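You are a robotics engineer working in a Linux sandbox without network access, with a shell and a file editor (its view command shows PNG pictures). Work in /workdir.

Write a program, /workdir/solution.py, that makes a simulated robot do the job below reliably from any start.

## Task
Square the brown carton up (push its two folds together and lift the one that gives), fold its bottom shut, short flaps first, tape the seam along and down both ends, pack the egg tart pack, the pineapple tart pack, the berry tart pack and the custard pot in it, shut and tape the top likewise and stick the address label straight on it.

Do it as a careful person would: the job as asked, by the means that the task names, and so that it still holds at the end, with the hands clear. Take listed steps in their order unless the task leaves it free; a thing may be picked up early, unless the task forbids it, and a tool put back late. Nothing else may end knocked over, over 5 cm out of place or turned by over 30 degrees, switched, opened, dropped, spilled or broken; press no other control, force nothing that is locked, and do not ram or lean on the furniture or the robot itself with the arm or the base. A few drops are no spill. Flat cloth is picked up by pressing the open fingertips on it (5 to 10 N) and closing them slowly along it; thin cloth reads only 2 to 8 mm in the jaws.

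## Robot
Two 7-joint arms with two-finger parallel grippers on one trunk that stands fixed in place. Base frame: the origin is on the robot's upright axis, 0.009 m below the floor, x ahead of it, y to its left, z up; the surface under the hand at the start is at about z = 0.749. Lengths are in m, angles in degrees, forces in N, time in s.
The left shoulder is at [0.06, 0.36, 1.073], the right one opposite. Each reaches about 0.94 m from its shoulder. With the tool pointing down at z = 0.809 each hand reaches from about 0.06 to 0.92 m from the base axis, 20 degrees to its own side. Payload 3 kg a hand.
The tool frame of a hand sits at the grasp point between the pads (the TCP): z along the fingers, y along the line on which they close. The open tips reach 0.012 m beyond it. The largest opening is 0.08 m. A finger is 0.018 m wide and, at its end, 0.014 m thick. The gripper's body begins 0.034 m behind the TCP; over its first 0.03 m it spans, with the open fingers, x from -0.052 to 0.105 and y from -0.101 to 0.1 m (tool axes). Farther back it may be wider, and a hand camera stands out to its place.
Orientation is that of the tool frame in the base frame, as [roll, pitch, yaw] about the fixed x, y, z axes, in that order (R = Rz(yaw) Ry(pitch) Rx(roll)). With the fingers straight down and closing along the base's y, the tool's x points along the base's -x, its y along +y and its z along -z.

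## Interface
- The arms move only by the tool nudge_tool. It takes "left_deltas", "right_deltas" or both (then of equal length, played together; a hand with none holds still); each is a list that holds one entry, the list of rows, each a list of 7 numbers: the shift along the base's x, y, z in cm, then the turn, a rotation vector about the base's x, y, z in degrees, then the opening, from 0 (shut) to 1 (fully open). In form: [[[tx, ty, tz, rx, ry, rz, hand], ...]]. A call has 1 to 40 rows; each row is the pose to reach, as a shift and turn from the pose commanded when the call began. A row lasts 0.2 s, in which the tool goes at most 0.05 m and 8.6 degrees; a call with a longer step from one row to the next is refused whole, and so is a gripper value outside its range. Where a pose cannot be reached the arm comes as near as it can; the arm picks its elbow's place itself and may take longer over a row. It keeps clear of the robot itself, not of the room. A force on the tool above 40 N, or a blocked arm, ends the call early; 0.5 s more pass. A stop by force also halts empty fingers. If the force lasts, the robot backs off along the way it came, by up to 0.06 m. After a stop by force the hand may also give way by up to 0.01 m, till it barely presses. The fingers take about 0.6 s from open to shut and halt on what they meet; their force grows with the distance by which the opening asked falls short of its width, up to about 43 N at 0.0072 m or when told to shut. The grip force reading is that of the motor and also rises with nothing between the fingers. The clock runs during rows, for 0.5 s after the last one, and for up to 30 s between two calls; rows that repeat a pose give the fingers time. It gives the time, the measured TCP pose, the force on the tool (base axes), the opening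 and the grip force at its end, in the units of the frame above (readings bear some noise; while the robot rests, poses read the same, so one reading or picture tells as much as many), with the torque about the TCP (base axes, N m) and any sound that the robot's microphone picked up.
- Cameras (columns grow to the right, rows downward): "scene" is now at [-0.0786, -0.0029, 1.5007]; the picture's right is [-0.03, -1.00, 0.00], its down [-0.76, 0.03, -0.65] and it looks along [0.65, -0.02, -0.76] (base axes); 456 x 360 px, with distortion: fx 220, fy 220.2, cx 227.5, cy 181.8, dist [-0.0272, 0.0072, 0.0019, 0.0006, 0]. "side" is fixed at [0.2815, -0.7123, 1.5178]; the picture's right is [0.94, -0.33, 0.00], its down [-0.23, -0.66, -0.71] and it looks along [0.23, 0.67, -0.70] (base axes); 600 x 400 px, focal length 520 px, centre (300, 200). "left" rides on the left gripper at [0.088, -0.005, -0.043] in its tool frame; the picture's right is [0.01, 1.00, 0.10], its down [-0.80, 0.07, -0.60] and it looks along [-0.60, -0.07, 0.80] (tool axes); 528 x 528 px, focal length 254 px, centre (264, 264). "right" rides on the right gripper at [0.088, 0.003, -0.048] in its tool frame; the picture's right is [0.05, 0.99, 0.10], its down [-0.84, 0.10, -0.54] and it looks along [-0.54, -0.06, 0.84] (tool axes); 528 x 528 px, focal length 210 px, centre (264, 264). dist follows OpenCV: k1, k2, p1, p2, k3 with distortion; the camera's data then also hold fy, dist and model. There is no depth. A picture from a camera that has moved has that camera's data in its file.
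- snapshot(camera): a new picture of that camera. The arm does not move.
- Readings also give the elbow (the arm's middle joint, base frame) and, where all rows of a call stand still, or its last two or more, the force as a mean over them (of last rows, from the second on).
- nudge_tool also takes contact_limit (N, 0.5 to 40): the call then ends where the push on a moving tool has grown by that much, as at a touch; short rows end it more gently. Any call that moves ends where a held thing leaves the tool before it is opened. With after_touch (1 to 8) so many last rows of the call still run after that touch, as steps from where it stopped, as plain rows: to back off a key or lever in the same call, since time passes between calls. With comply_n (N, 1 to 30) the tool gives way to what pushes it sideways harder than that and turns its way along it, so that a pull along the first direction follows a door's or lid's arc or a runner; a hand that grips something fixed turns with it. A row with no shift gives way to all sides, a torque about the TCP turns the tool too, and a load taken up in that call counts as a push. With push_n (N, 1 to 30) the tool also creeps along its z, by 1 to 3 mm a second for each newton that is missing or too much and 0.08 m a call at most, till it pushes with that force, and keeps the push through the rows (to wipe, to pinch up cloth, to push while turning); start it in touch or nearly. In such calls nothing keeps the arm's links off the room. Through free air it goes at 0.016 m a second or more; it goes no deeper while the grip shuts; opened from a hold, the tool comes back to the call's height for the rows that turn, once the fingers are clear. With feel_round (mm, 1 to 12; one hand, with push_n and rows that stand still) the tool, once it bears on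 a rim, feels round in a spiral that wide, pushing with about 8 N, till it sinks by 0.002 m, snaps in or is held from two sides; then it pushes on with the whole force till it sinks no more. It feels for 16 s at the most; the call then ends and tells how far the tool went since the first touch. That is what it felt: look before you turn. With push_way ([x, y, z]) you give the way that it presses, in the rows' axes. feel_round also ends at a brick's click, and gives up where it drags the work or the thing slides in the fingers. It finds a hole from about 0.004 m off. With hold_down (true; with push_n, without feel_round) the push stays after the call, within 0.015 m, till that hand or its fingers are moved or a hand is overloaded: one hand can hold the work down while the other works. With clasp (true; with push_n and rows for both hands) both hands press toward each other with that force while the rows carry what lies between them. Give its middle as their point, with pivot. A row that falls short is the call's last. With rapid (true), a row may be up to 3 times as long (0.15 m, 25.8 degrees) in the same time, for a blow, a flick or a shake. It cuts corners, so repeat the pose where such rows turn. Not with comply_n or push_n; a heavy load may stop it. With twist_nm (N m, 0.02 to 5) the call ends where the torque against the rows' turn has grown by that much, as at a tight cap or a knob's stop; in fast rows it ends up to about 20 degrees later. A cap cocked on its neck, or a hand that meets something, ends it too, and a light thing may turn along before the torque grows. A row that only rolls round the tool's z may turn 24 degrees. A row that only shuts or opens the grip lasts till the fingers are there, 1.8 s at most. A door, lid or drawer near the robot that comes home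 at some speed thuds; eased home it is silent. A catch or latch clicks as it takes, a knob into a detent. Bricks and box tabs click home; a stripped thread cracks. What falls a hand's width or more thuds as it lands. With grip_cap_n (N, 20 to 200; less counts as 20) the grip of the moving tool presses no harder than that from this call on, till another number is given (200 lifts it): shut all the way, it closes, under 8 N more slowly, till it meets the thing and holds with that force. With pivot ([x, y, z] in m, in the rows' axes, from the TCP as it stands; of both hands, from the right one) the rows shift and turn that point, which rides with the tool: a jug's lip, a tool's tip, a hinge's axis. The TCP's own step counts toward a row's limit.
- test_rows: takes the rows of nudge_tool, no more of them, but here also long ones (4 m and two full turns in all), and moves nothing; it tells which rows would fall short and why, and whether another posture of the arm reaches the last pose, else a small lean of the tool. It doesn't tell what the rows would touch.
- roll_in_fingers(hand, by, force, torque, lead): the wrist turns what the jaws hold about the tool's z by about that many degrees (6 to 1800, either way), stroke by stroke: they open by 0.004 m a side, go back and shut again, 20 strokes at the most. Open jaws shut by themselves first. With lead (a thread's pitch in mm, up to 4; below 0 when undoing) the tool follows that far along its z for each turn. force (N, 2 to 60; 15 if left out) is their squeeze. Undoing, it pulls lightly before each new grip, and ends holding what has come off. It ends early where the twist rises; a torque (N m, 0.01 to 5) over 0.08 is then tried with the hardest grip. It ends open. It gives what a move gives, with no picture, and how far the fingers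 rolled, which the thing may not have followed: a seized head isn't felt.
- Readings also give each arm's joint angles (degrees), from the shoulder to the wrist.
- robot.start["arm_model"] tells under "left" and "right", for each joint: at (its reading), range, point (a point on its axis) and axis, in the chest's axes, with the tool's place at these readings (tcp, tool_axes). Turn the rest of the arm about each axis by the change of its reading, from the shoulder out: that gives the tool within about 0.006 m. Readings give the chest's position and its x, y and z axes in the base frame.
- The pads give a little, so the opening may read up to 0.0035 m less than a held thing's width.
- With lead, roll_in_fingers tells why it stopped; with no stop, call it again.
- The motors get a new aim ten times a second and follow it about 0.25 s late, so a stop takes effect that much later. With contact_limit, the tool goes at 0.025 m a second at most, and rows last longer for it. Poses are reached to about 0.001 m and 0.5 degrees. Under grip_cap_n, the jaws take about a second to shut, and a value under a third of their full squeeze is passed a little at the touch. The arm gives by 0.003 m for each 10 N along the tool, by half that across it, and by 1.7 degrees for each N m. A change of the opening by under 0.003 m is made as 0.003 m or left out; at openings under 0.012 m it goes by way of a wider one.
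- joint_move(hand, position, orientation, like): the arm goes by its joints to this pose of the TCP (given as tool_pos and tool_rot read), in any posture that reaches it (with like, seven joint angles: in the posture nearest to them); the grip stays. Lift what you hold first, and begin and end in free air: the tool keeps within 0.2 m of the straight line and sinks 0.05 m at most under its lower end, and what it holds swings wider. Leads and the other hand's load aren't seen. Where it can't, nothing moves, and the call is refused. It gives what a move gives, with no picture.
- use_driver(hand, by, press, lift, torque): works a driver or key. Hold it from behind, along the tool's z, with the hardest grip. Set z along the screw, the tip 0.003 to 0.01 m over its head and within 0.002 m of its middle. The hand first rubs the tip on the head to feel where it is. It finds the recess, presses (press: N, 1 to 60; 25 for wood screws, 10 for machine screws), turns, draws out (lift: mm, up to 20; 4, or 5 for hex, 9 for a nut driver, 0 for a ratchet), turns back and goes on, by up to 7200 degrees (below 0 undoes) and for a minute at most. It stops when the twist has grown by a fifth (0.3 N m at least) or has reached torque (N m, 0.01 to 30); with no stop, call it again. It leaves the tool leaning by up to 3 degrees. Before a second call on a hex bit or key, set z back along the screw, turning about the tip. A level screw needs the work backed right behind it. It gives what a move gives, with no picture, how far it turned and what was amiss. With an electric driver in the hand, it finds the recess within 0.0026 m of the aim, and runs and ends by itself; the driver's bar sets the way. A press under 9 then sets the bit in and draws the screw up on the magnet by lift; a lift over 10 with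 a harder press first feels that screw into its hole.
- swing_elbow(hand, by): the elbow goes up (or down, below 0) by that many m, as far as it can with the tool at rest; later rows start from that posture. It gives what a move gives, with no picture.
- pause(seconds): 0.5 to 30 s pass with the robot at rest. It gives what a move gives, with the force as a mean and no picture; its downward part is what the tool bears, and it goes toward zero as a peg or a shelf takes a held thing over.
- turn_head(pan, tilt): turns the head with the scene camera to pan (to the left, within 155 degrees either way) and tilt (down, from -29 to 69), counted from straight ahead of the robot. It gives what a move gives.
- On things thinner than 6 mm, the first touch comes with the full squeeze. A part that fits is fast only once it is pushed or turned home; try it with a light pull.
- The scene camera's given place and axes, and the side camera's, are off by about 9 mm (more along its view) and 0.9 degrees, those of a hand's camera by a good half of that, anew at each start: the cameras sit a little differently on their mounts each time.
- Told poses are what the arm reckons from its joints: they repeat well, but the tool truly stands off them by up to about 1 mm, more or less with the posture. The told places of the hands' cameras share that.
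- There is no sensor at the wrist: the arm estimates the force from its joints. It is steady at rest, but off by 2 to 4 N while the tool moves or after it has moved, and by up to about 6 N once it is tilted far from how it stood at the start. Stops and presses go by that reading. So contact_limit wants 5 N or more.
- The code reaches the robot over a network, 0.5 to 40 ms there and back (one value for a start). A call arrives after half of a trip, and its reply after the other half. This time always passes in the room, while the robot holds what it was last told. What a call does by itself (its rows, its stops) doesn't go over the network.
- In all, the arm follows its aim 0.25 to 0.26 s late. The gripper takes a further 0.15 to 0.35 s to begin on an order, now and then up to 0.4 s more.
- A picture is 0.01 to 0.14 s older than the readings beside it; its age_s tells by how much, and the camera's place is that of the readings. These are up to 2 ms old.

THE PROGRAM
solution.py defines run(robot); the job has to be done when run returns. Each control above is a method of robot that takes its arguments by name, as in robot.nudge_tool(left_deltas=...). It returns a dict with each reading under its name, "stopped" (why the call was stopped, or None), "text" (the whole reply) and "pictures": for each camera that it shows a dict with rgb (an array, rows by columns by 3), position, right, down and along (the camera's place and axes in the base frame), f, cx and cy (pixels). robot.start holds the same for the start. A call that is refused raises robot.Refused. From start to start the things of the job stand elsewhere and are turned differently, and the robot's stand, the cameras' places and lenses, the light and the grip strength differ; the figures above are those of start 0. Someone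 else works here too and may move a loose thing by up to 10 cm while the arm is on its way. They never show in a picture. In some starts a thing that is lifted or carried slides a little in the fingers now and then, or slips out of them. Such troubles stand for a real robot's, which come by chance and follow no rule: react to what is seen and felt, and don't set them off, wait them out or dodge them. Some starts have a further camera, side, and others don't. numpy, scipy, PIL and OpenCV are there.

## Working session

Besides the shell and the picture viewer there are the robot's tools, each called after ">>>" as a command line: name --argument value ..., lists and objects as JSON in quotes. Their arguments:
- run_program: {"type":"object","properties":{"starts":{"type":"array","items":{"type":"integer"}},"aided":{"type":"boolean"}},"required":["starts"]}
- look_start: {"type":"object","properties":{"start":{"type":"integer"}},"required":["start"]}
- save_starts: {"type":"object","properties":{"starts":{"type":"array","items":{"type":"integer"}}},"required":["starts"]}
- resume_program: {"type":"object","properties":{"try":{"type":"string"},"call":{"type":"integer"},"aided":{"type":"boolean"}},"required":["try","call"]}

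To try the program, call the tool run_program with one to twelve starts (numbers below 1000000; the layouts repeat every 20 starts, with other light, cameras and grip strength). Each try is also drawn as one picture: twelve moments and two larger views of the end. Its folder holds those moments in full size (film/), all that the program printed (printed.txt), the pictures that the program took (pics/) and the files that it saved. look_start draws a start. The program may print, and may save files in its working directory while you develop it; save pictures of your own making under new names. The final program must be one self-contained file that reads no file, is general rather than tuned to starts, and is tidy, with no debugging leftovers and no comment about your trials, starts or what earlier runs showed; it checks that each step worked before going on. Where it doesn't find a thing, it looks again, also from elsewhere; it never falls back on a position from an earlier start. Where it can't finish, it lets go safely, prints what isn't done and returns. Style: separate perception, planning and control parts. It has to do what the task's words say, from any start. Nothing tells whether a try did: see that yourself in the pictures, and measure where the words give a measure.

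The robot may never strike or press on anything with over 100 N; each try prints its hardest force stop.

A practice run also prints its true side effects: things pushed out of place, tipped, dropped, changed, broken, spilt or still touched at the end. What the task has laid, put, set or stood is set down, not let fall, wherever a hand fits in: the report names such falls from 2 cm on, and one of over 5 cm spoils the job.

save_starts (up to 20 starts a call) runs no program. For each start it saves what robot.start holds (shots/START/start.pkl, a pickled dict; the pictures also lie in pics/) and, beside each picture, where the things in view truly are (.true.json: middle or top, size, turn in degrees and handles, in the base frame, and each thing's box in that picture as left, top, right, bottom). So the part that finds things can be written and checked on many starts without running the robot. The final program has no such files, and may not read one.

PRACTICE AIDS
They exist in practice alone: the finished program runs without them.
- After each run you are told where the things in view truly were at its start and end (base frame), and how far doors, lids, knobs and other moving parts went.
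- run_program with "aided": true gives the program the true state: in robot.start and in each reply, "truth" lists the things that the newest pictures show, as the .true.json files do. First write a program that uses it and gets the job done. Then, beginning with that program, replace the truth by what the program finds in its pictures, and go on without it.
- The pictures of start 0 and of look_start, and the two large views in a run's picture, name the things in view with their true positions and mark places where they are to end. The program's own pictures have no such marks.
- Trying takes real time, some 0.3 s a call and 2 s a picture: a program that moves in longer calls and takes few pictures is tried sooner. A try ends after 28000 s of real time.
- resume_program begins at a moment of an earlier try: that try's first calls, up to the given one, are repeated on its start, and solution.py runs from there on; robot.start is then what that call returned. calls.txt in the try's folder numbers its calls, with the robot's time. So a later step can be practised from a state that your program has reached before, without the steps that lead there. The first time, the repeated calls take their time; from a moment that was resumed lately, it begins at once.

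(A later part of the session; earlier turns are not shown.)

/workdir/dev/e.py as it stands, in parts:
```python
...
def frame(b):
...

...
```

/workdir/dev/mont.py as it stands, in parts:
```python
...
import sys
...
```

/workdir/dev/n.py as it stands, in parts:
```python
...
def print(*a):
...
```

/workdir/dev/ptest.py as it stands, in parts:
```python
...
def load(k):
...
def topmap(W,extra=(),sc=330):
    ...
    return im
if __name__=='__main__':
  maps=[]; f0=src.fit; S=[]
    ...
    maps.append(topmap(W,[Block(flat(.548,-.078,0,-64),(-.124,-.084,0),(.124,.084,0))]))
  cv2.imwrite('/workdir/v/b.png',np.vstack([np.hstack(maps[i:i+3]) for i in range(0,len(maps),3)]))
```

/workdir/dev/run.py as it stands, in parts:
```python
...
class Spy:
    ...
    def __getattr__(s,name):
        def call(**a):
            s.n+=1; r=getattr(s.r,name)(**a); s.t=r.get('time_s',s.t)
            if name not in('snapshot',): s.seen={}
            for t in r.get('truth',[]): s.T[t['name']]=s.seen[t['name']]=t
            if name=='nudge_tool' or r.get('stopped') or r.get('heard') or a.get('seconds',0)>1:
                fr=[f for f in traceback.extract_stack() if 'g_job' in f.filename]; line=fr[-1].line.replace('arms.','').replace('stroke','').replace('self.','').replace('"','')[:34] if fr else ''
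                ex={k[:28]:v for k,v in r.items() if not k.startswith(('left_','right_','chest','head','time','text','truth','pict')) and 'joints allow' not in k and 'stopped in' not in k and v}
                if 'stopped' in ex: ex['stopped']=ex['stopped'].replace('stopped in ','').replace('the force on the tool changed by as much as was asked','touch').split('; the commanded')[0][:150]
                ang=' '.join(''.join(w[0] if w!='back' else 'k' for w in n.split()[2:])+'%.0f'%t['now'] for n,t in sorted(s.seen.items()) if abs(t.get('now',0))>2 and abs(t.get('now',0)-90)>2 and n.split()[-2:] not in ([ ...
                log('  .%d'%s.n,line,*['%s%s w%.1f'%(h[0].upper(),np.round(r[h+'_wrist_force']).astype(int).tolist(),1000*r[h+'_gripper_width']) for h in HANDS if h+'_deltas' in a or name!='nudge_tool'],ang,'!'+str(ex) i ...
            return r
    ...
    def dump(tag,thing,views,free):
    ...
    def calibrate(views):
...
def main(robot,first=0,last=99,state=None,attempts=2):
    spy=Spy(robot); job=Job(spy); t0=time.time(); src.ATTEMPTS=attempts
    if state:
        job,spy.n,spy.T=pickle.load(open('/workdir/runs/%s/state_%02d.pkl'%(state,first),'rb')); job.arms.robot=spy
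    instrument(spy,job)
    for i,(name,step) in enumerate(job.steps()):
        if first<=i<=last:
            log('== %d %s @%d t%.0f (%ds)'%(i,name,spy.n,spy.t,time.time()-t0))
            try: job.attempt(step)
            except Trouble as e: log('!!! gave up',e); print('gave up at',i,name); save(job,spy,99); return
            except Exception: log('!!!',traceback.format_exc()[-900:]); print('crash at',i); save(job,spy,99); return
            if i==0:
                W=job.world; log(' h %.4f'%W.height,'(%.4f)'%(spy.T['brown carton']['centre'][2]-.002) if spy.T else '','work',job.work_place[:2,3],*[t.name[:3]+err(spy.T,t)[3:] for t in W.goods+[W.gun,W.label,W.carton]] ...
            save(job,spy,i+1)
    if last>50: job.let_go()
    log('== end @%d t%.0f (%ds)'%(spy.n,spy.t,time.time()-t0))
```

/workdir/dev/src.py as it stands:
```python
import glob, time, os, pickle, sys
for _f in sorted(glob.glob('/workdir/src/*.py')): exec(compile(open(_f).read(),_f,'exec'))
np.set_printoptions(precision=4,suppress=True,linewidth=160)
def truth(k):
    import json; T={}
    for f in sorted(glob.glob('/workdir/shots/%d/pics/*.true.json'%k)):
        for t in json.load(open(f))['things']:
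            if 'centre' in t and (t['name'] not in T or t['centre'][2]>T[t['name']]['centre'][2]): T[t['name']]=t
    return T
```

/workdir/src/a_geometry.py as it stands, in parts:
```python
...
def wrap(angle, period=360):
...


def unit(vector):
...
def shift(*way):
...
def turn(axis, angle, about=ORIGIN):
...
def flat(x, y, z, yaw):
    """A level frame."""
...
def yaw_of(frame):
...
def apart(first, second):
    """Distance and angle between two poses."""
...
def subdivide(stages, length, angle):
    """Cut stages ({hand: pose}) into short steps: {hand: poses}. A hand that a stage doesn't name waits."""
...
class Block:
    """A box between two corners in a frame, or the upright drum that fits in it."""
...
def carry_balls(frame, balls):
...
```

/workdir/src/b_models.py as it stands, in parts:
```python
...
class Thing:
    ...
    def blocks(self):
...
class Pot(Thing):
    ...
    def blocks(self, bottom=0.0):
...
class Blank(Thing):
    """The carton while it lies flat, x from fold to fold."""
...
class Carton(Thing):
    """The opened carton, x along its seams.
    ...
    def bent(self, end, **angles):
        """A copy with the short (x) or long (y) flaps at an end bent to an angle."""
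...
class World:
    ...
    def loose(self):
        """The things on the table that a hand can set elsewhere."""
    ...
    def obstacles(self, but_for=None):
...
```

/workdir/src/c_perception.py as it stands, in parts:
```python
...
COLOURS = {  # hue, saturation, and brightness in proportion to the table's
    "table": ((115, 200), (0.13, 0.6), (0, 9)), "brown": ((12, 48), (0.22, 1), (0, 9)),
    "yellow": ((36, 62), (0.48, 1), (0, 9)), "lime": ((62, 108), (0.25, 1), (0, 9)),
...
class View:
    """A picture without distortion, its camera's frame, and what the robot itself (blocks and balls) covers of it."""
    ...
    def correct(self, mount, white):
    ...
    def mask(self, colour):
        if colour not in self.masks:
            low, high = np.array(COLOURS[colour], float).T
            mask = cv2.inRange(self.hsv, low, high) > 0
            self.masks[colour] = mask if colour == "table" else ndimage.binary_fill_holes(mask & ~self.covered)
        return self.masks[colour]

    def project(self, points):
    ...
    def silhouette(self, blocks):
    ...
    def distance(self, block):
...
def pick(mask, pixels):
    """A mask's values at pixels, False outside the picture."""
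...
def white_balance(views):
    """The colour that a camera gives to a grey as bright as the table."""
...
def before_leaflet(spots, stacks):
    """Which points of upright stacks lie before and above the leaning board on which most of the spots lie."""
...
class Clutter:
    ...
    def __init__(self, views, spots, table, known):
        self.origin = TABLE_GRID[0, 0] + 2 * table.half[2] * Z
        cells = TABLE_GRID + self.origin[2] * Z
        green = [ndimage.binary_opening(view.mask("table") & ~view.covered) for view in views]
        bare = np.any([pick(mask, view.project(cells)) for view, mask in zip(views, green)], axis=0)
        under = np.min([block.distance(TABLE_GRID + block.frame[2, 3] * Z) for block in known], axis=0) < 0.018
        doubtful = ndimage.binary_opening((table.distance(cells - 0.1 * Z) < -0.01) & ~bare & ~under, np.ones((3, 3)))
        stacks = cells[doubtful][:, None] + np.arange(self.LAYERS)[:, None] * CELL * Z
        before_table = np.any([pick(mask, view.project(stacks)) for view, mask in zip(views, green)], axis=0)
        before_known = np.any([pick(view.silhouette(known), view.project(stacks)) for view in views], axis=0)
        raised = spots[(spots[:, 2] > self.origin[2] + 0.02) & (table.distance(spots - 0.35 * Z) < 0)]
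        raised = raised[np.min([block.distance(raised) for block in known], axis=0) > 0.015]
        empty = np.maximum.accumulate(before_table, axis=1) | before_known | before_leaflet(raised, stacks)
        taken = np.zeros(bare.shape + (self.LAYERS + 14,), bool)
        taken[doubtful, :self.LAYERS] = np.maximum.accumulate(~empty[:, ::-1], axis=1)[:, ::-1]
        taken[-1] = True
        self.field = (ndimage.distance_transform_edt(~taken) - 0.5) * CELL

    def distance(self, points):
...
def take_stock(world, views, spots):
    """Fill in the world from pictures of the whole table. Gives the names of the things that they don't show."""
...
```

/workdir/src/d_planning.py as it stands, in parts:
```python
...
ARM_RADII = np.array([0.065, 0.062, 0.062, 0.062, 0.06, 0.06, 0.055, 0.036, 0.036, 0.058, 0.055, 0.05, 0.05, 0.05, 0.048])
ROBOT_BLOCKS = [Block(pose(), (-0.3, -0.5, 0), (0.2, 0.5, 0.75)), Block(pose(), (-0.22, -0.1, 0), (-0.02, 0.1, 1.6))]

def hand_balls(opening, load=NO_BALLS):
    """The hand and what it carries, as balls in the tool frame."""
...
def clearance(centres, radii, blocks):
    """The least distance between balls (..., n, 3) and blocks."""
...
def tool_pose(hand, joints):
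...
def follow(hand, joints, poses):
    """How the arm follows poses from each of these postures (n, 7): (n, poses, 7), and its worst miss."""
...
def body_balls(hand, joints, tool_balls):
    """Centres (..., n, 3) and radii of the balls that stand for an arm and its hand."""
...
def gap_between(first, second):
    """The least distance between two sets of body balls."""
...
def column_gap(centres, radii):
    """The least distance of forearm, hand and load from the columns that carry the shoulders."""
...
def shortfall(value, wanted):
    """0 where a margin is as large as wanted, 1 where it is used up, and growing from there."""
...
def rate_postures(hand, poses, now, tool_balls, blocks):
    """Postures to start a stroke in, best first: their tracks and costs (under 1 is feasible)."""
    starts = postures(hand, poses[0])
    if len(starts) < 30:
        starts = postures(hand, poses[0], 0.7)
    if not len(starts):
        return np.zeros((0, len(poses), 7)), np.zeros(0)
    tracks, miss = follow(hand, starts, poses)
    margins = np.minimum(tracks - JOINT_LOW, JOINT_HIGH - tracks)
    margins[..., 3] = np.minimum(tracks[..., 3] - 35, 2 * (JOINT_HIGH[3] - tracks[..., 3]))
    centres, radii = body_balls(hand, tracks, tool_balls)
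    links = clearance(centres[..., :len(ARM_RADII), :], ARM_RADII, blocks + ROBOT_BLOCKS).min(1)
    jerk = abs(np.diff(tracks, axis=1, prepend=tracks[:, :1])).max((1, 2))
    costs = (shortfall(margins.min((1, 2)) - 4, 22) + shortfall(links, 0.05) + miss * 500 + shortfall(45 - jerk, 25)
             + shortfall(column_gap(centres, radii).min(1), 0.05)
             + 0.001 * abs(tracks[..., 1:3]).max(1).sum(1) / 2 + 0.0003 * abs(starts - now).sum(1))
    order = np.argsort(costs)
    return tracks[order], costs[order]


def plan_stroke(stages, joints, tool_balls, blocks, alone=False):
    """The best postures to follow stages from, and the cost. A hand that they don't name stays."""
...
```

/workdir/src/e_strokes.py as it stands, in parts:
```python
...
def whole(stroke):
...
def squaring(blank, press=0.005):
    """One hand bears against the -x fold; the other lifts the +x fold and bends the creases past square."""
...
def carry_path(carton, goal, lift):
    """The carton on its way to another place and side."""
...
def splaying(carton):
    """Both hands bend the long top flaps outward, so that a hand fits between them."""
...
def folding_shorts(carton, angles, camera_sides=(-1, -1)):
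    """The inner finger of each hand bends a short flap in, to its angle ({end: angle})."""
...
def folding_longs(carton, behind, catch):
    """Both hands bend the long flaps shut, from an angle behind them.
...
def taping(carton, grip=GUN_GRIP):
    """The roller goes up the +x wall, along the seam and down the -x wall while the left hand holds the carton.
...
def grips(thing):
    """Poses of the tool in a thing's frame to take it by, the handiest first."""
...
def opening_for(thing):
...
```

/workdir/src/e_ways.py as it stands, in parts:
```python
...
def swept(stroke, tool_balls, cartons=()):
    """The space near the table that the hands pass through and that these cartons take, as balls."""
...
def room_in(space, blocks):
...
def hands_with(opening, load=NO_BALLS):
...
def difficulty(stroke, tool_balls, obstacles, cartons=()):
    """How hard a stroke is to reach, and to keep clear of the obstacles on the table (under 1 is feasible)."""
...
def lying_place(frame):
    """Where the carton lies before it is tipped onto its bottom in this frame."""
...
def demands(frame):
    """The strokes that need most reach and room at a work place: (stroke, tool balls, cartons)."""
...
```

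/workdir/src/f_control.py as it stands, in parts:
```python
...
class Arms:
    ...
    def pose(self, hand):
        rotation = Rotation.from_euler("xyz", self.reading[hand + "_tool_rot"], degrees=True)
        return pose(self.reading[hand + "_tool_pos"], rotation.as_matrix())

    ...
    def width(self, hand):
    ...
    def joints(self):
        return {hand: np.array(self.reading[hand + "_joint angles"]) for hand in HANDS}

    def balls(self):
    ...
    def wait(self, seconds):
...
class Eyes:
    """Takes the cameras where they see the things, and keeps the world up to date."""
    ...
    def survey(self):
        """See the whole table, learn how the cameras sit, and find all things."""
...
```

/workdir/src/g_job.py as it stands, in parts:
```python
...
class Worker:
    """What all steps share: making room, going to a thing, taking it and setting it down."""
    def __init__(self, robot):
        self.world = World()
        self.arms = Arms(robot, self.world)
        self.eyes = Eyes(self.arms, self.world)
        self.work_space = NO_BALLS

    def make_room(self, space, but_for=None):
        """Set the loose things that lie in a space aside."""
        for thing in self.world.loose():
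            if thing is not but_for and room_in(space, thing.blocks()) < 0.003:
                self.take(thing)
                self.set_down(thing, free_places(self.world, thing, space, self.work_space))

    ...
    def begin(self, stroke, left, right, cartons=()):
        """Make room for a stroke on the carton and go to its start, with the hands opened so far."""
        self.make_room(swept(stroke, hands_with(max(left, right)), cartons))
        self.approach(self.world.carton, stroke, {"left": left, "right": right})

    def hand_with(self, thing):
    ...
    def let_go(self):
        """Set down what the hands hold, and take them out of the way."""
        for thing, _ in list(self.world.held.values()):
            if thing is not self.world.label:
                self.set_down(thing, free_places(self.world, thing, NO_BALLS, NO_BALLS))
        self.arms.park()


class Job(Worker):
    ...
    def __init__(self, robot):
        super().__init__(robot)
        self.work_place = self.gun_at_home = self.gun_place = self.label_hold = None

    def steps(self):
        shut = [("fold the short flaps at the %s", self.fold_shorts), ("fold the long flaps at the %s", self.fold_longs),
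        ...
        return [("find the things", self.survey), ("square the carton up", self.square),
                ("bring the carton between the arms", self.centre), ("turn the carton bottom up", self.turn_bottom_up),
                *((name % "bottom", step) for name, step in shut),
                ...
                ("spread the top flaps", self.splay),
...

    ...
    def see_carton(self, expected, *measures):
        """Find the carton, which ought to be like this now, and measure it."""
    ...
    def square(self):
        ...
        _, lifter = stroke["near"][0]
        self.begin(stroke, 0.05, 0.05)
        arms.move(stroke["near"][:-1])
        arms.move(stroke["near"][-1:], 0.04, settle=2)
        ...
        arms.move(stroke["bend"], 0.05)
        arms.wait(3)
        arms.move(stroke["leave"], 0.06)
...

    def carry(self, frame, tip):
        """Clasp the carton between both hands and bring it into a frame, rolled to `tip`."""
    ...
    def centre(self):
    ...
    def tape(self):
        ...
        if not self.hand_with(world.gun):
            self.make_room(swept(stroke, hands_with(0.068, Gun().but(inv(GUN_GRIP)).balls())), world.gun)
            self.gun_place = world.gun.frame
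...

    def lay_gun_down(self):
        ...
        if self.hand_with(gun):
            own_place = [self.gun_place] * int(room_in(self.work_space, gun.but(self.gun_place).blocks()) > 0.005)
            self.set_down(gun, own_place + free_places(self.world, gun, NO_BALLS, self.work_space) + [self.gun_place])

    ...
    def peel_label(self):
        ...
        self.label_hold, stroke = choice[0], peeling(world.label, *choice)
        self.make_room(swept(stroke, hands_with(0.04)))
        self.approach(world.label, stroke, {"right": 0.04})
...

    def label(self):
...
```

```bash
cd /workdir && cat > dev/dryrun.py <<'E'
"""offline whole-job planning test from saved states: dryrun.py run_dir[:first] ..."""
from src import *
import src, traceback
V=os.environ.get('V')
class Fake:
    class Refused(Exception): pass
    def __init__(s,job): s.job=job; a=job.arms; s.q=a.joints(); s.cmd=dict(a.aim); s.w={h:a.width(h) for h in HANDS}; s.t=0; s.notes=[]
    def where(s):
        fr=[f for f in traceback.extract_stack() if 'g_job' in f.filename][-1]; return fr.name+':'+fr.line.replace('arms.','').replace('stroke','').replace('self.','').replace('"','')[:22]
    def read(s):
        r={'stopped':None,'heard':'rip, '*9+'snap'*('[stage]' in s.where() or 'cut' in s.where())}; w=s.where()
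        for h in HANDS:
            r[h+'_tool_pos']=s.cmd[h][:3,3]; r[h+'_tool_rot']=Rotation.from_matrix(s.cmd[h][:3,:3]).as_euler('xyz',degrees=True)
            r[h+'_joint angles']=s.q[h]; r[h+'_gripper_width']=s.w[h]; r[h+'_wrist_force']=20*unit((s.cmd[h]-s.cmd[OTHER[h]])[:3,3])*('squeeze' in w or '[carry' in w or '[lower' in w)
        return r
    def check(s,h,Q,travel):
        W=s.job.world; C,R=body_balls(h,Q,hand_balls(s.w[h],W.load(h))); w=s.where()
        obs=[('fixed%d'%i,[b]) for i,b in enumerate(W.fixed) if (i or travel) and not (i==2 and 'peel' in w)]+[(t.name[:3],t.blocks()) for t in W.loose()+[W.carton]*(travel or 'take' in w or 'set_down' in w) if not (('take' in w or 'set_down' in w) and t is s.job.cur)]
        for n,B in obs:
            c=clearance(C,R,B).min()
            if c<-.001: s.notes.append('%s-%s%.0f@%s'%(h[0],n,1000*c,w))
    def nudge_tool(s,**a):
        for h in HANDS:
            if h+'_deltas' in a:
                rows=np.array(a[h+'_deltas'][0]); P=[pose(s.cmd[h][:3,3]+r[:3]/100,Rotation.from_rotvec(r[3:6],degrees=True).as_matrix()@s.cmd[h][:3,:3]) for r in rows]
                Q,miss=follow(h,s.q[h][None],P); Q=Q[0]; m=np.minimum(Q-JOINT_LOW,JOINT_HIGH-Q).min()
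                if miss[0]>.002 or m<2: s.notes.append('%s-reach%.0f,%.0f@%s'%(h[0],1000*miss[0],m,s.where()))
                s.q[h],s.cmd[h],s.w[h]=Q[-1],P[-1],rows[-1,6]*WIDEST; W=s.job.world
                for t in W.loose()+[t for t,_ in W.held.values() if t is not W.label]:
                    if min(b.distance(P[-1][:3,3]) for b in t.blocks())<0: s.w[h]=max(s.w[h],t['width'])
                s.check(h,Q,False)
        s.t+=.2*len(rows)+.5; return s.read()
    def joint_move(s,hand,like,**a):
        s.check(hand,np.linspace(s.q[hand],like,20),True); s.q[hand]=np.array(like); s.cmd[hand]=tool_pose(hand,s.q[hand]); s.t+=2; return s.read()
    def pause(s,seconds): s.t+=seconds; return s.read()
Eyes.views=lambda s,c:[]; Eyes.still_there=lambda *a:True; src.recognise=lambda *a,**k:True
for n in ('check_hold',): setattr(Eyes,n,lambda *a,**k:True)
t0_,s0_=Worker.take,Worker.set_down
def take(s,t,*a,**k): s.cur=t; return t0_(s,t,*a,**k)
def set_down(s,t,f,*a,**k): s.cur=t; s.arms.robot.notes.append('>'+t.name[:3]); return s0_(s,t,f,*a,**k)
Worker.take,Worker.set_down=take,set_down
def dry(name,first=1):
    old,_,T=pickle.load(open('/workdir/runs/%s/state_%02d.pkl'%(name,first),'rb')); t0=time.time()
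    class R: start=old.arms.reading
    job=Job(R); 
    for k,v in vars(job.world).items(): vars(old.world).setdefault(k,v)
    vars(job).update(vars(old)); job.arms.robot=F=Fake(job); job.cur=None; out=name
    if first==1 and not os.environ.get('KEEP'): job.eyes.survey=lambda:0; job.survey(); del job.eyes.survey
    for i,(n,step) in enumerate(job.steps()):
        if i>=first:
            t1=time.time()
            try: step()
            except Trouble as e: F.notes.append('TROUBLE %s <%s>'%(e,' '.join(f.name for f in traceback.extract_tb(e.__traceback__)[1:]))); i=-i
            if time.time()-t1>12: F.notes.append('%ds'%(time.time()-t1))
            if F.notes: out+=' |%d '%abs(i)+' '.join(dict.fromkeys(F.notes)); F.notes=[]
            if i<0: break
    print(out,'t%d (%ds)'%(F.t,time.time()-t0),flush=True); job.arms.robot=None; pickle.dump(job,open('/workdir/v/dry_%s.pkl'%name.split('start')[1],'wb'))
if __name__=='__main__':
    for a in sys.argv[1:]:
        a=a.split(':'); dry(a[0] if '_' in a[0] else sorted(glob.glob('/workdir/runs/*_start%s/state_01.pkl'%a[0]))[-1].split('/')[-2],*map(int,a[1:]))
E
cat > dev/dr <<'E'
#!/bin/bash
# dev/dr starts... : offline dry runs, 2 at a time
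cd /workdir/dev; export OMP_NUM_THREADS=1 OPENBLAS_NUM_THREADS=1; printf "%s\n" "$@" | xargs -P2 -n1 python3 dryrun.py 2>&1 | tail -40 | cut -c1-700
E
chmod +x dev/dr; time KEEP=1 dev/dr 0 1 2 3 4 5 6 7 8 9 10 11
```

```text
061_start1 |1 TROUBLE the tape gun has slipped out <square begin make_room take take expect> t10 (0s)
061_start0 |1 TROUBLE the egg tart pack has slipped out <square begin make_room take take expect> t10 (0s)
061_start2 |1 TROUBLE the berry tart pack has slipped out <square begin make_room take take expect> t10 (0s)
061_start3 |1 TROUBLE the work is out of the arms' reach <square begin approach reach> t0 (0s)
061_start5 |1 TROUBLE the egg tart pack has slipped out <square begin make_room take take expect> t8 (0s)
061_start6 |1 TROUBLE the egg tart pack has slipped out <square begin make_room take take expect> t10 (0s)
061_start4 |3 TROUBLE no hand can get at the tape gun <turn_bottom_up carry begin make_room take take choose_grip> t64 (0s)
061_start7 |1 TROUBLE no hand can get at the tape gun <square begin make_room take take choose_grip> t0 (0s)
061_start9 |1 TROUBLE the tape gun has slipped out <square begin make_room take take expect> t10 (0s)
061_start10 |1 TROUBLE the berry tart pack has slipped out <square begin make_room take take expect> t8 (0s)
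061_start11 |1 TROUBLE the tape gun has slipped out <square begin make_room take take expect> t10 (0s)
061_start8 |4 TROUBLE the work is out of the arms' reach <fold_shorts begin approach reach> t98 (1s)
real	0m4.438s
user	0m7.777s
sys	0m0.576s
```

```bash
cd /workdir && python3 - <<'E'
p='dev/dryrun.py'; s=open(p).read()
s=s.replace("if min(b.distance(P[-1][:3,3]) for b in t.blocks())<0:","if s.job.hand_with(t)==h or min(b.distance(P[-1][:3,3]) for b in t.blocks())<0:")
open(p,'w').write(s)
E
cat > dev/maps.py <<'E'
"""maps.py [d]k ... : top maps of saved (k) or dry end (dk) states -> v/b.png"""
from ptest import *
M=[]
for a in sys.argv[1:]:
    job=pickle.load(open('/workdir/v/dry_%s.pkl'%a[1:],'rb')) if a[0]=='d' else pickle.load(open('/workdir/runs/%s.pkl'%a if '/' in a else sorted(glob.glob('/workdir/runs/*_start%s/state_01.pkl'%a))[-1],'rb'))[0]
    im=topmap(job.world,[Block(job.work_place,(-.124,-.084,0),(.124,.084,0))],300)[40:].copy(); cv2.putText(im,a,(3,15),0,.5,(0,0,0)); M.append(im)
n=min(4,len(M)); M+=[M[0]*0]*(-len(M)%n); cv2.imwrite('/workdir/v/b.png',np.vstack([np.hstack(M[i:i+n]) for i in range(0,len(M),n)]))
E
time KEEP=1 dev/dr 0 1 2 3 4 5 6 7 8 9 10 11; cd dev; python3 maps.py 0 1 2 3 4 5 6 7 8 9 10 11
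```

```text
061_start1 |1 >tap |7 >tap |18 >tap |21 >tap t678 (15s)
061_start0 |1 >egg >tap |2 >pin |7 >tap |8 r-fixed2-18@carry:move([lower], 0.04) r-fixed2-18@carry:move([leave], 0.08) |18 >tap |21 >tap t727 (19s)
061_start3 |1 TROUBLE the work is out of the arms' reach <square begin approach reach> t0 (0s)
061_start4 |3 TROUBLE no hand can get at the tape gun <turn_bottom_up carry begin make_room take take choose_grip> t64 (0s)
061_start5 |1 >egg >tap |3 >tap |4 TROUBLE the work is out of the arms' reach <fold_shorts begin approach reach> t151 (5s)
061_start6 |1 >egg TROUBLE no hand can get at the tape gun <square begin make_room take take choose_grip> t19 (0s)
061_start7 |1 TROUBLE no hand can get at the tape gun <square begin make_room take take choose_grip> t0 (0s)
061_start2 |1 >ber >tap |2 >cus |7 >tap |13 TROUBLE no free way for the arm <pack_next approach reach travel> t427 (13s)
061_start8 |4 TROUBLE the work is out of the arms' reach <fold_shorts begin approach reach> t98 (1s)
061_start9 |1 >tap |2 >cus |4 TROUBLE the work is out of the arms' reach <fold_shorts begin approach reach> t129 (3s)
061_start10 |1 >ber |3 >tap |4 TROUBLE the work is out of the arms' reach <fold_shorts begin approach reach> t121 (3s)
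061_start11 |1 >tap |2 >tap |3 >tap |4 TROUBLE the work is out of the arms' reach <fold_shorts begin approach reach> t162 (5s)
real	0m39.498s
user	1m12.780s
sys	0m1.508s
```

View /workdir/v/b.png

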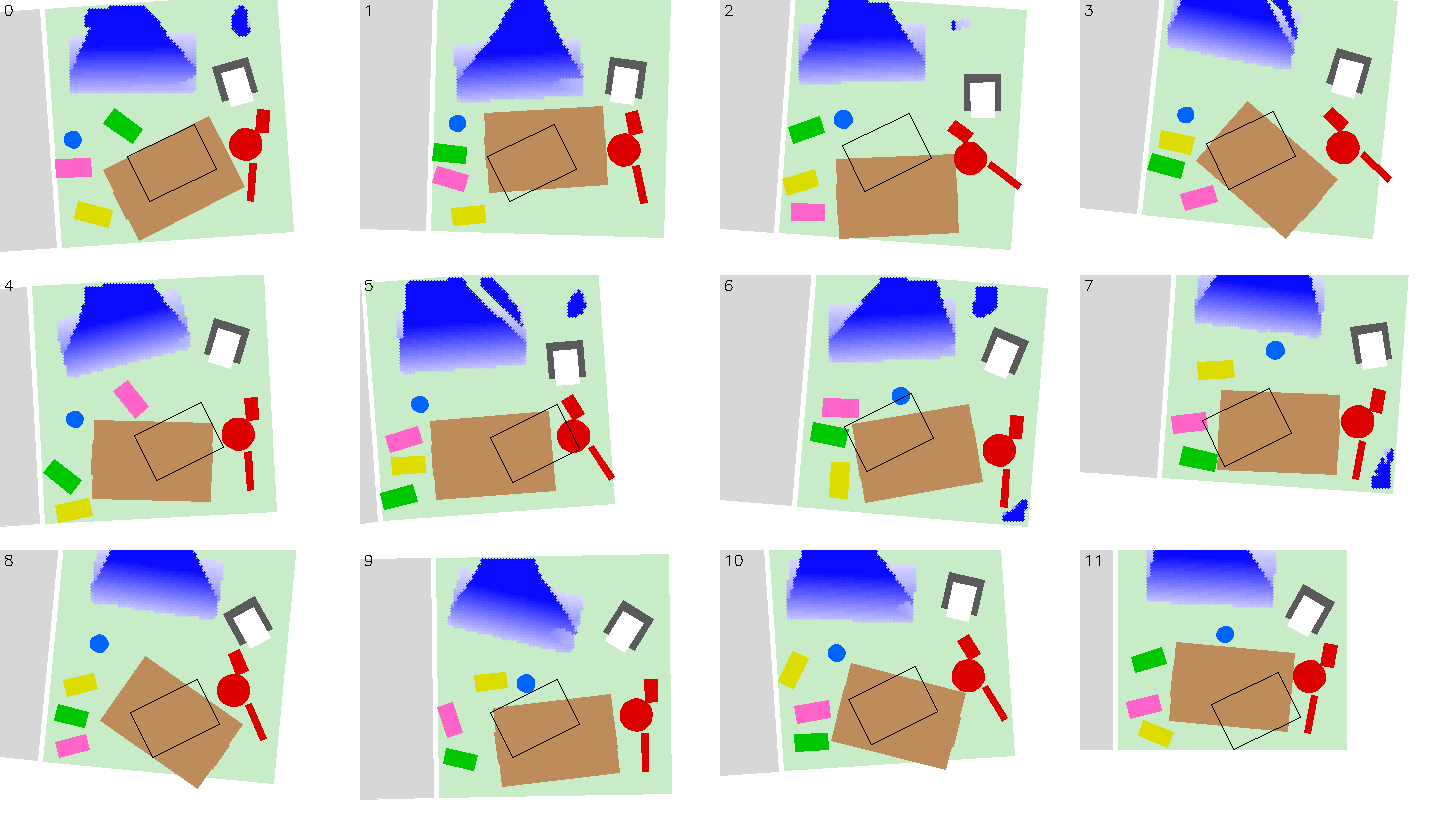

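```bash
cd /workdir && cat > dev/st.py <<'E'
from ptest import *
def state(k,i=1):
    if str(k)[0]=='d': return pickle.load(open('/workdir/v/dry_%s.pkl'%k[1:],'rb'))
    return pickle.load(open(sorted(glob.glob('/workdir/runs/%s/state_%02d.pkl'%(k if '_' in str(k) else '*_start%s'%k,i)))[-1],'rb'))[0]
def mkviews(D):
    V=[]
    for d in D['views']:
        v=View.__new__(View); vars(v).update(d); v.frame=v.told; v.masks={}; V.append(v)
        if 'corr' in D: v.correct(*D['corr'][v.camera])
    return V
def survey(k):
    D=pickle.load(open(sorted(glob.glob('/workdir/runs/*_start%s/survey_*.pkl'%k))[-1],'rb')); V=mkviews(D); M,spots=calibrate(V)
    for c in CAMERAS:
        W=white_balance([v for v in V if v.camera==c]); [v.correct(M[c],W) for v in V if v.camera==c]
    return V,spots,D['T']
def why(stages,balls,obs,now=AT_REST):
    g,c=plan_stroke(stages,now,balls,obs); out='%.2f'%c
    if g:
        rows=subdivide(stages,.04,10); B={}
        for h in g:
            Q,miss=follow(h,g[h][None],rows[h]); Q=Q[0]; m=np.minimum(Q-JOINT_LOW,JOINT_HIGH-Q); m[:,3]=np.minimum(Q[:,3]-35,2*(JOINT_HIGH[3]-Q[:,3])); i,j=np.unravel_index(m.argmin(),m.shape); B[h]=C,R=body_balls(h,Q,balls[h])
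            out+=' %s[j%d=%.0f@%d/%d link%.0f col%.0f miss%.0f]'%(h[0],j+1,Q[i,j],i,len(Q),1000*clearance(C[:,:15],R[:15],obs+ROBOT_BLOCKS).min(),1000*column_gap(C,R).min(),1000*miss[0])
        if len(B)>1: gp=gap_between(*B.values()); out+=' gap%.0f@%d'%(1000*gp.min(),gp.argmin())
    return out
E
cd dev; export OMP_NUM_THREADS=1 OPENBLAS_NUM_THREADS=1; python3 - <<'E'
from st import *
for k in (0,4,5,8,9):
    W=state(k).world; f=up(W.height)@WORK_PLACE; obs=W.fixed+W.label.blocks()
    print(k,*['%.2f/%.0f'%(plan_stroke(whole(s),AT_REST,b,obs)[1],1000*room_in(swept(s,b,c),obs[1:])) for s,b,c in demands(f)])
for s,b,c in demands(f): print(why(whole(s),b,obs))
c=Carton().but(f,tip=-180)
for sd in itertools.product((-1,1),repeat=2): print(sd,why(whole(folding_shorts(c,{-1:150,1:150},sd)),hands_with(.08),obs))
for k in (3,8):
    W=state(k).world; print(why(whole(squaring(W.carton)),hands_with(.05),W.obstacles()))
E
cd ..; python3 dev/mont.py v/a.png 4 0.7 runs/061_start{6,7}/pics/00[5-7]_scene.png $(ls runs/061_start7/pics/0[2-4]*_right.png | tail -2)
```

```text
0 0.62/92 0.45/59 0.27/-1 0.81/-27 0.21/61 0.16/41 0.51/34
4 0.61/126 0.49/75 0.22/4 0.55/-18 0.23/94 0.16/62 0.30/49
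5 0.62/78 0.45/24 0.26/-4 0.50/-30 0.21/10 0.16/44 0.51/36
8 0.60/133 0.50/102 0.23/11 0.75/-12 0.25/145 0.17/132 0.30/128
9 0.70/97 0.46/34 0.35/12 0.77/-19 0.22/35 0.16/51 0.51/51
0.70 l[j4=71@44/70 link113 col192 miss0] r[j2=72@11/70 link161 col46 miss0] gap-1@64
0.46 l[j6=5@3/70 link145 col193 miss0] r[j5=-145@10/70 link89 col46 miss0] gap14@64
0.35 l[j5=147@5/19 link36 col126 miss0] r[j7=90@18/19 link38 col265 miss0] gap240@14
0.77 l[j5=143@5/19 link27 col112 miss0] r[j7=92@18/19 link12 col252 miss0] gap240@14
0.22 r[j4=88@15/16 link90 col104 miss0]
0.16 l[j4=74@17/18 link118 col322 miss0] r[j4=159@10/18 link158 col125 miss0] gap42@0
0.51 l[j2=52@6/37 link134 col288 miss0] r[j4=161@20/37 link124 col59 miss0] gap8@15
(-1, -1) 0.07 l[j6=26@9/16 link152 col184 miss0] r[j4=107@0/16 link169 col243 miss0] gap94@11
(-1, 1) 0.20 l[j6=26@9/16 link152 col184 miss0] r[j7=-183@15/16 link169 col272 miss0] gap94@11
(1, -1) 0.09 l[j6=26@9/16 link152 col184 miss0] r[j4=107@0/16 link169 col243 miss0] gap94@11
(1, 1) 0.20 l[j6=26@9/16 link152 col184 miss0] r[j7=-183@15/16 link169 col272 miss0] gap94@11
1.13 l[j2=47@4/41 link93 col215 miss0] r[j5=-156@18/41 link72 col40 miss0] gap63@30
0.93 l[j2=41@4/41 link96 col238 miss0] r[j5=-155@18/41 link62 col54 miss0] gap63@30
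```

View /workdir/v/a.png

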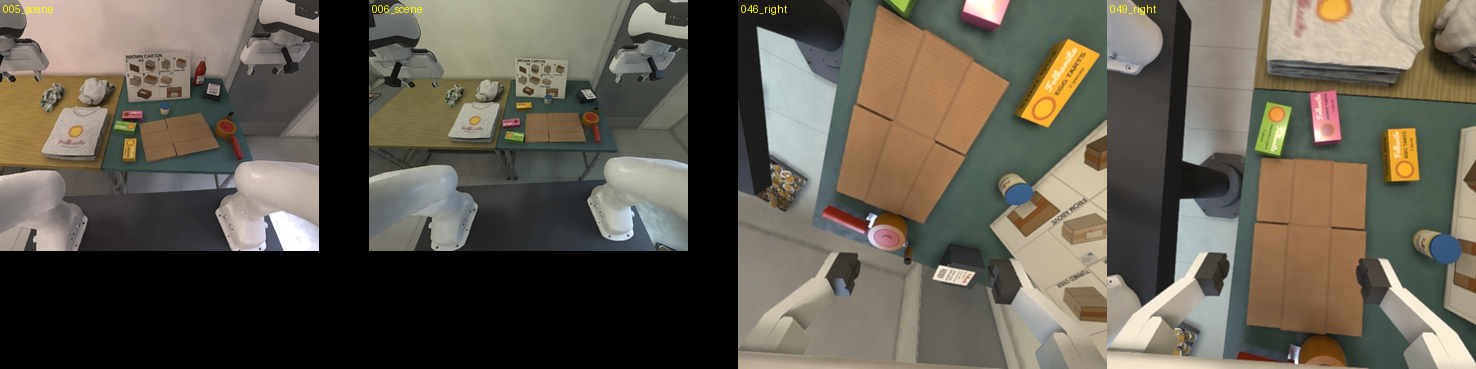

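```bash
cd /workdir/dev; export OMP_NUM_THREADS=1 OPENBLAS_NUM_THREADS=1; python3 - <<'E'
from st import *
for k,p in ((6,(.27,-.49)),(7,(.4,-.51))):
    V,spots,T=survey(k); h=state(k).world.height
    for v in V:
        q=v.project(np.array([*p,h])).astype(int)
        if pick(~v.covered,q): print(k,v.camera,v.hsv[q[1]-1:q[1]+2,q[0]-1:q[0]+2].mean((0,1)).round(2),end='; ')
print()
j=state('d10'); c=j.world.carton; print(c.frame[:3,3],c['tip'],j.arms.joints())
for sd in itertools.product((-1,1),repeat=2): print(sd,why(whole(folding_shorts(c,{-1:150,1:150},sd)),hands_with(.08),j.world.obstacles(),j.arms.joints()))
for k in range(20):
    T=truth(k); t=T['brown carton back wall']; yaw=[x for x in __import__('json').load(open('/workdir/shots/%d/pics/000_scene.true.json'%k))['things'] if x['name']=='brown carton inside'][0]['yaw']
    b=Blank().but(flat(*t['centre'][:2],t['centre'][2]-.012,yaw)@shift(-.08,0,0)); w=why(whole(squaring(b)),hands_with(.05),[Block(pose(),(0,-1,0),(1,1,b.frame[2,3]))])
    if float(w.split()[0])>.45: print(k,b.frame[:2,3],yaw,w)
E
```

```text
6 scene [209.64   0.04   2.51]; 6 right [5.69 0.76 1.03]; 7 scene [202.96   0.29   1.23]; 7 left [7.82 0.75 1.27]; 7 right [202.91   0.31   1.13]; 7 right [204.94   0.32   1.12]; 7 right [214.47   0.32   1.62]; 
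[ 0.548  -0.078   0.7454] -180 {'left': array([-10.7661, -13.3015,  42.1607, 116.4483,   9.2592,  73.6954, -35.    ]), 'right': array([ 20.4842, -22.1664,  -1.8268, 128.9287,  -0.7198,  73.2288, -44.    ])}
(-1, -1) 1.01 l[j6=26@9/16 link6 col184 miss0] r[j4=107@0/16 link6 col243 miss0] gap94@11
(-1, 1) 1.09 l[j6=26@9/16 link6 col184 miss0] r[j7=-183@15/16 link6 col272 miss0] gap94@11
(1, -1) 1.01 l[j6=26@9/16 link6 col184 miss0] r[j4=107@0/16 link6 col243 miss0] gap94@11
(1, 1) 1.10 l[j6=26@9/16 link6 col184 miss0] r[j7=-183@15/16 link6 col272 miss0] gap94@11
0 [ 0.4704 -0.0774] -62.0 0.77 l[j5=-151@18/41 link48 col61 miss0] r[j6=20@5/41 link109 col219 miss0] gap63@30Traceback (most recent call last):
  File "<stdin>", line 11, in <module>
KeyError: 'brown carton back wall'
```

```bash
cd /workdir && cat > dev/ed.py <<'E'
def sub(f,*pairs):
    import glob
    p=f if '/' in f else glob.glob('/workdir/src/%s*.py'%f)[0]; s=open(p).read()
    for a,b in zip(pairs[::2],pairs[1::2]):
        if '...»' in a:
            x,y=a.split('...»'); i=s.index(x); j=s.index(y,i+len(x)); s=s[:i]+b+s[j:]
        else:
            assert s.count(a)==1,(s.count(a),a); s=s.replace(a,b)
    open(p,'w').write(s)
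E
cd dev; export OMP_NUM_THREADS=1 OPENBLAS_NUM_THREADS=1; python3 - <<'E'
from ed import sub
sub('c_','''    "table": ((115, 200), (0.13, 0.6), (0, 9)), "brown"''','''    "table": ((115, 200), (0.13, 0.6), (0, 9)), "table in any light": ((105, 225), (0.11, 0.6), (0, 9)),
    "brown"''','if colour == "table" else','if "table" in colour else',
'        green = [ndimage.binary_opening(view.mask("table") ...»        under =','''        green = [ndimage.binary_opening(view.mask("table in any light") & ~view.covered) for view in views]
        shapes = [view.silhouette(known) for view in views]
        unknown = [~(shape | view.covered) for view, shape in zip(views, shapes)]
        bare = (showing(green, cells) > 0) | (showing(unknown, cells) < 2)
''',
'        before_table = np.any...»        raised = spots','',
'np.maximum.accumulate(before_table, axis=1) | before_known | before_leaflet(raised, stacks)','(showing(green, stacks).cumsum(1) + showing(shapes, stacks) > 0) | before_leaflet(raised, stacks)',
'''known):
        self.origin''','''known):
        def showing(masks, points):
            return np.sum([pick(mask, view.project(points)) for view, mask in zip(views, masks)], axis=0)

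        self.origin''')
sub('d_','centres[..., :len(ARM_RADII), :], ARM_RADII, blocks','centres[..., :ARM_LINKS, :], radii[:ARM_LINKS], blocks',
'ROBOT_BLOCKS = [','ARM_LINKS = 12         # so many of the arm\'s balls lie behind the wrist\nROBOT_BLOCKS = [',
'    costs = (shortfall(margins...»    order','''    risks = (0.8 * shortfall(margins.min((1, 2)) - 4, 22), shortfall(links, 0.05), miss * 500, shortfall(45 - jerk, 25),
             shortfall(column_gap(centres, radii).min(1), 0.05))
    costs = norm(risks, axis=0) + 0.0005 * abs(tracks[..., 1:3]).max(1).sum(1) + 0.0003 * abs(starts - now).sum(1)
''')
from st import *
import json
for k in range(20):
    t=[x for x in json.load(open('/workdir/shots/%d/pics/000_scene.true.json'%k))['things'] if x['name']=='brown carton inside'][0]; yaw=t['yaw']
    b=Blank().but(flat(*t['top'][:2],t['top'][2]-.084,yaw)@shift(.08,.045,0)); w=why(whole(squaring(b)),hands_with(.05),[Block(pose(),(0,-1,0),(1,1,b.frame[2,3]))])
    if float(w.split()[0])>.4: print(k,b.frame[:2,3],yaw,w)
E
```

```text
0 [ 0.4713 -0.0765] -62.0 0.56 l[j5=-151@18/41 link48 col60 miss0] r[j6=20@5/41 link109 col219 miss0] gap63@30
```

```bash
cd /workdir/dev; export OMP_NUM_THREADS=1 OPENBLAS_NUM_THREADS=1; python3 - <<'E'
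from ed import sub
sub('e_w','def free_places(world...»def hands_with','''class Claim:
    """The space that coming work takes: balls that it sweeps, and the carton wherever it comes to stand."""

    def __init__(self, balls=NO_BALLS, cartons=()):
        self.balls, self.blocks = balls, [block for carton in cartons for block in carton.blocks()]

    def bars_hand(self, thing, offsets):
        """Whether the carton would keep a hand from taking the thing, were that shifted by these offsets."""
        if not self.blocks:
            return np.zeros(len(offsets), bool)
        hands = [carry_balls(thing.frame @ grip, hand_balls(opening_for(thing), WRIST_BALLS)) for grip in grips(thing)[:6]]
        return np.all([clearance(offsets[:, None] + hand[:, :3], hand[:, 3], self.blocks) < 0.008 for hand in hands], axis=0)

    def covers(self, thing):
        return room_in(self.balls, thing.blocks()) < 0.003 or self.bars_hand(thing, ORIGIN[None])[0]

    def room_below(self, level, centres, radii):
        """How far groups of balls lie, seen from above, from what is swept under a level."""
        free = np.ones(TABLE_GRID.shape[:2], bool)
        free[-1, -1] = False
        for x, y, _, radius in self.balls[self.balls[:, 2] - self.balls[:, 3] < level]:
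            free &= np.hypot(TABLE_GRID[..., 0] - x, TABLE_GRID[..., 1] - y) > radius
        cells = np.moveaxis(centres - TABLE_GRID[0, 0], -1, 0)[:2] / CELL
        return (ndimage.map_coordinates(ndimage.distance_transform_edt(free) * CELL, cells, order=1) - radii).min(-1)


def free_places(world, thing, needed, wanted):
    """Frames for a thing on the bare table, outside the claim that is needed; best outside the wanted one, and near."""
    spots = TABLE_GRID[::2, ::2].reshape(-1, 3) + world.height * Z
    spots, rated = spots[(spots[:, 0] > 0.3) & (spots[:, 0] < 0.82)], []
    yaws = range(-45, 61, 15) if thing is world.gun else yaw_of(thing.frame) + wrap(np.arange(0, thing.period, 30), thing.period)
    for yaw in yaws:
        turned = thing.but(turn(Z, yaw))
        centres, radii = turned.balls()[:, :3], turned.balls()[:, 3]
        level = world.height + (centres[:, 2] + radii).max() + 0.012
        cells = spots[world.table.distance(spots[:, None] + centres[centres[:, 2] - radii < 0.01] - 0.3 * Z).max(1) < -0.02]
        cells = cells[needed.room_below(level, cells[:, None] + centres, radii) > 0.018]
        cells = cells[clearance(cells[:, None] + centres, radii, world.obstacles(thing)[1:]) > 0.02]
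        cells = cells[~needed.bars_hand(turned, cells)]
        unwanted = (wanted.room_below(level, cells[:, None] + centres, radii) < 0.015) | wanted.bars_hand(turned, cells)
        costs = (norm(cells - thing.frame[:3, 3], axis=1) + abs(wrap(yaw - yaw_of(thing.frame))) / 900 + unwanted
                 + 0.5 * shortfall(clearance(cells[:, None] + centres, radii, world.obstacles(thing)[1:]), 0.05))
        rated += [(cost, *cell, yaw) for cost, cell in zip(costs, cells)]
    return [flat(*place) for _, *place in sorted(rated)]


''','def lying_place(frame...»def choose_grip','''def shutting_work(frame):
    """The strokes that need most reach and room while the carton stands in a frame: (stroke, tool balls, cartons)."""
    with_gun = hands_with(0.03, Gun().but(inv(GUN_GRIP)).balls())
    taped = Carton().but(frame, tip=-180).bent("bottom", x=90, y=90)
    upright = taped.but(tip=-360).bent("top", y=-60)
    return [(taping(taped), with_gun, [taped]), (taping(upright), with_gun, []),
            (splaying(upright), hands_with(0.06), [upright]), (folding_longs(upright, -62, True), hands_with(0.02), [])]


def turning_work(lying_frame, frame):
    """The same for turning it over, when it lies on its side in another frame."""
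    tube = Carton().but(lying_frame)
    taped = tube.but(frame, tip=-180).bent("bottom", x=90, y=90)
    lying = taped.but(lying_frame, tip=-270)
    return [(stroke_of(start, goal), hands_with(0.04), carry_path(start, goal, 0)[::3]) for stroke_of, start, goal in (
        (clasping, tube, tube.but(frame, tip=-180)), (clasping, taped, lying), (tipping, lying, taped.but(tip=-360)))]


def easiest_place(world, work_in, near, yaws=(0,)):
    """A frame close to a given one in which some work is easy enough, or else the best there is."""
    best = math.inf, near
    for x, y, yaw in sorted(itertools.product((0, 0.015, -0.015, -0.03), (0, -0.02, 0.02, -0.04, -0.06), yaws),
                            key=lambda option: norm(np.array(option) * (1, 1, 0.002))):
        frame = near @ flat(x, y, 0, yaw)
        cost = shortfall(-world.table.distance(at(frame, 0, 0, -0.3)) - 0.08, 0.06)
        for stroke, balls, cartons in work_in(frame):
            if cost < best[0]:
                cost = max(cost, difficulty(stroke, balls, world.fixed + world.label.blocks(), cartons))
        if cost < best[0] - 0.03:
            best = cost, frame
        if cost < 0.55:
            break
    return best[1]


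def choose_work_places(world):
    """Where the carton is to stand and where to lie, and the claim of the work there."""
    standing = easiest_place(world, shutting_work, up(world.height) @ WORK_PLACE)
    lying = easiest_place(world, lambda frame: turning_work(frame, standing), standing @ shift(0, 0.03, 0), (0, -10, -20))
    work = shutting_work(standing) + turning_work(lying, standing)
    return standing, lying, Claim(np.vstack([swept(*part) for part in work]), [cartons[0] for *_, cartons in work if cartons])


''')
sub('g_','self.work_space = NO_BALLS','self.work_space = Claim()',
'    def make_room(self, space...»    def approach','''    def make_room(self, claim, but_for=None):
        """Set the loose things that lie in a claim aside."""
        for thing in [thing for thing, _ in self.world.held.values()] + self.world.loose():
            if thing not in (but_for, self.world.label) and (self.hand_with(thing) or claim.covers(thing)):
                self.take(thing)
                self.set_down(thing, free_places(self.world, thing, claim, self.work_space))

''',
'self.make_room(swept(stroke, hands_with(max(left, right)), cartons))','self.make_room(Claim(swept(stroke, hands_with(max(left, right)), cartons), cartons[-1:]))',
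'thing, NO_BALLS, NO_BALLS)','thing, Claim(), Claim())',
'self.work_place = self.gun_at_home =','self.work_place = self.lying_place = self.gun_at_home =',
'        self.gun_at_home, self.work_place = ...»\n    def squeeze','''        self.gun_at_home = self.world.gun.but()
        self.work_place, self.lying_place, self.work_space = choose_work_places(self.world)
''',
'    def centre(self):...»    def stand_up','''    def centre(self, frame):
        distance, angle = apart(self.world.carton.frame, frame)
        if distance > 0.02 or angle > 5:
            self.carry(frame, self.world.carton["tip"])

    def turn_bottom_up(self):
        if self.world.carton["tip"] != -180:
            self.centre(self.lying_place)
            self.carry(self.work_place, -180)

    def lay_on_side(self):
        if self.world.carton["tip"] != -270:
            self.centre(self.work_place)
            self.carry(self.lying_place, -270)

''','between the arms", self.centre)','between the arms", lambda: self.centre(self.lying_place))',
'self.make_room(swept(stroke, hands_with(0.068, Gun().but(inv(GUN_GRIP)).balls())), world.gun)','self.make_room(Claim(swept(stroke, hands_with(0.068, Gun().but(inv(GUN_GRIP)).balls()))), world.gun)',
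'[self.gun_place] * int(room_in(self.work_space, gun.but(self.gun_place).blocks()) > 0.005)','[] if self.work_space.covers(gun.but(self.gun_place)) else [self.gun_place]',
'gun, NO_BALLS, self.work_space)','gun, Claim(), self.work_space)',
'self.make_room(swept(stroke, hands_with(0.04)))','self.make_room(Claim(swept(stroke, hands_with(0.04))))',
'        self.begin(stroke, 0.05, 0.05)\n','        tube = Carton().but(flat(*at(blank.frame, 0.052, 0, 0), wrap(yaw_of(blank.frame) + 90, 180) - 90))\n        self.begin(stroke, 0.05, 0.05, [tube])\n',
'        middle = at(blank.frame, 0.052, 0, 0)...»\n\n    def carry','        skew, = self.see_carton(tube, "skew")','arms.wait(3)','arms.wait(5)')
sub('/workdir/dev/dryrun.py',"job.eyes.survey=lambda:0; job.survey(); del job.eyes.survey","""
        job.eyes.survey=lambda:0; job.survey(); del job.eyes.survey; out+=' W%s L%s%.0f'%((1000*at(inv(WORK_PLACE),job.work_place[:3,3])[:2]).round(),(1000*at(inv(job.work_place),job.lying_place[:3,3])[:2]).round(),yaw_of(job.lying_place))""")
from st import *
for k in (6,7):
    f='/workdir/runs/061_start%d/state_01.pkl'%k; S=pickle.load(open(f,'rb')); V,spots,T=survey(k); S[0].world.__init__(); print(take_stock(S[0].world,V,spots)); pickle.dump(S,open(f,'wb'))
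E
cd ..; time dev/dr 0 1 2 3 4 5 6 7 8 9 10 11
```

```text
[]
[]
061_start1 W[-15. -20.] L[ 0. 30.]-64 |1 >tap |7 >tap |18 >tap |21 >tap t676 (33s)
061_start0 W[  0. -40.] L[ 0. 30.]-74 |1 >egg >tap |2 >pin |7 >tap |18 >tap |21 >tap t714 (41s)
061_start2 W[  0. -40.] L[-15.  50.]-64 |1 >ber >tap |2 >cus |7 >tap |18 >tap |21 >tap t694 (35s)
061_start3 W[ 15. -20.] L[ 0. 30.]-64 |2 >ber |3 >tap |7 >tap |18 >tap |20 >tap |21 >tap t711 (39s)
061_start4 W[-15. -20.] L[-15.  30.]-64 |2 r-car-2@take:move([leave], 0.1) >ber r-car-25@approach:reach(whole()) |3 >tap |7 >tap |18 >tap |21 >tap t721 (39s)
061_start5 W[  0. -40.] L[ 0. 30.]-74 |1 >egg >tap |3 >tap |7 >tap |12 TROUBLE no free way for the arm <pack_next take take approach reach travel> t405 (39s)
061_start6 W[  0. -40.] L[ 0. 30.]-64 |1 >egg >cus >tap |2 >ber |7 >tap |18 >tap |21 >tap t741 (35s)
061_start7 W[  0. -40.] L[ 0. 30.]-64 |1 >tap |2 >ber r-car-10@approach:reach(whole()) |7 >tap |18 >tap |21 >tap t690 (35s)
061_start8 W[  0. -40.] L[-15.  30.]-64 |3 >tap |7 >tap |18 >tap |21 >tap t681 (39s)
061_start9 W[  0. -40.] L[ 0. 30.]-64 |1 >tap |2 >egg >cus |7 >tap |18 >tap |20 >tap |21 >tap t752 (44s)
061_start10 W[  0. -40.] L[ 0. 30.]-64 |1 >ber |7 >tap |18 >tap t637 (35s)
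061_start11 W[  0. -20.] L[ 0. 30.]-64 |1 >cus >tap |3 >tap |7 >tap |18 >tap |21 >tap t738 (30s)
real	3m52.688s
user	7m24.554s
sys	0m5.593s
```

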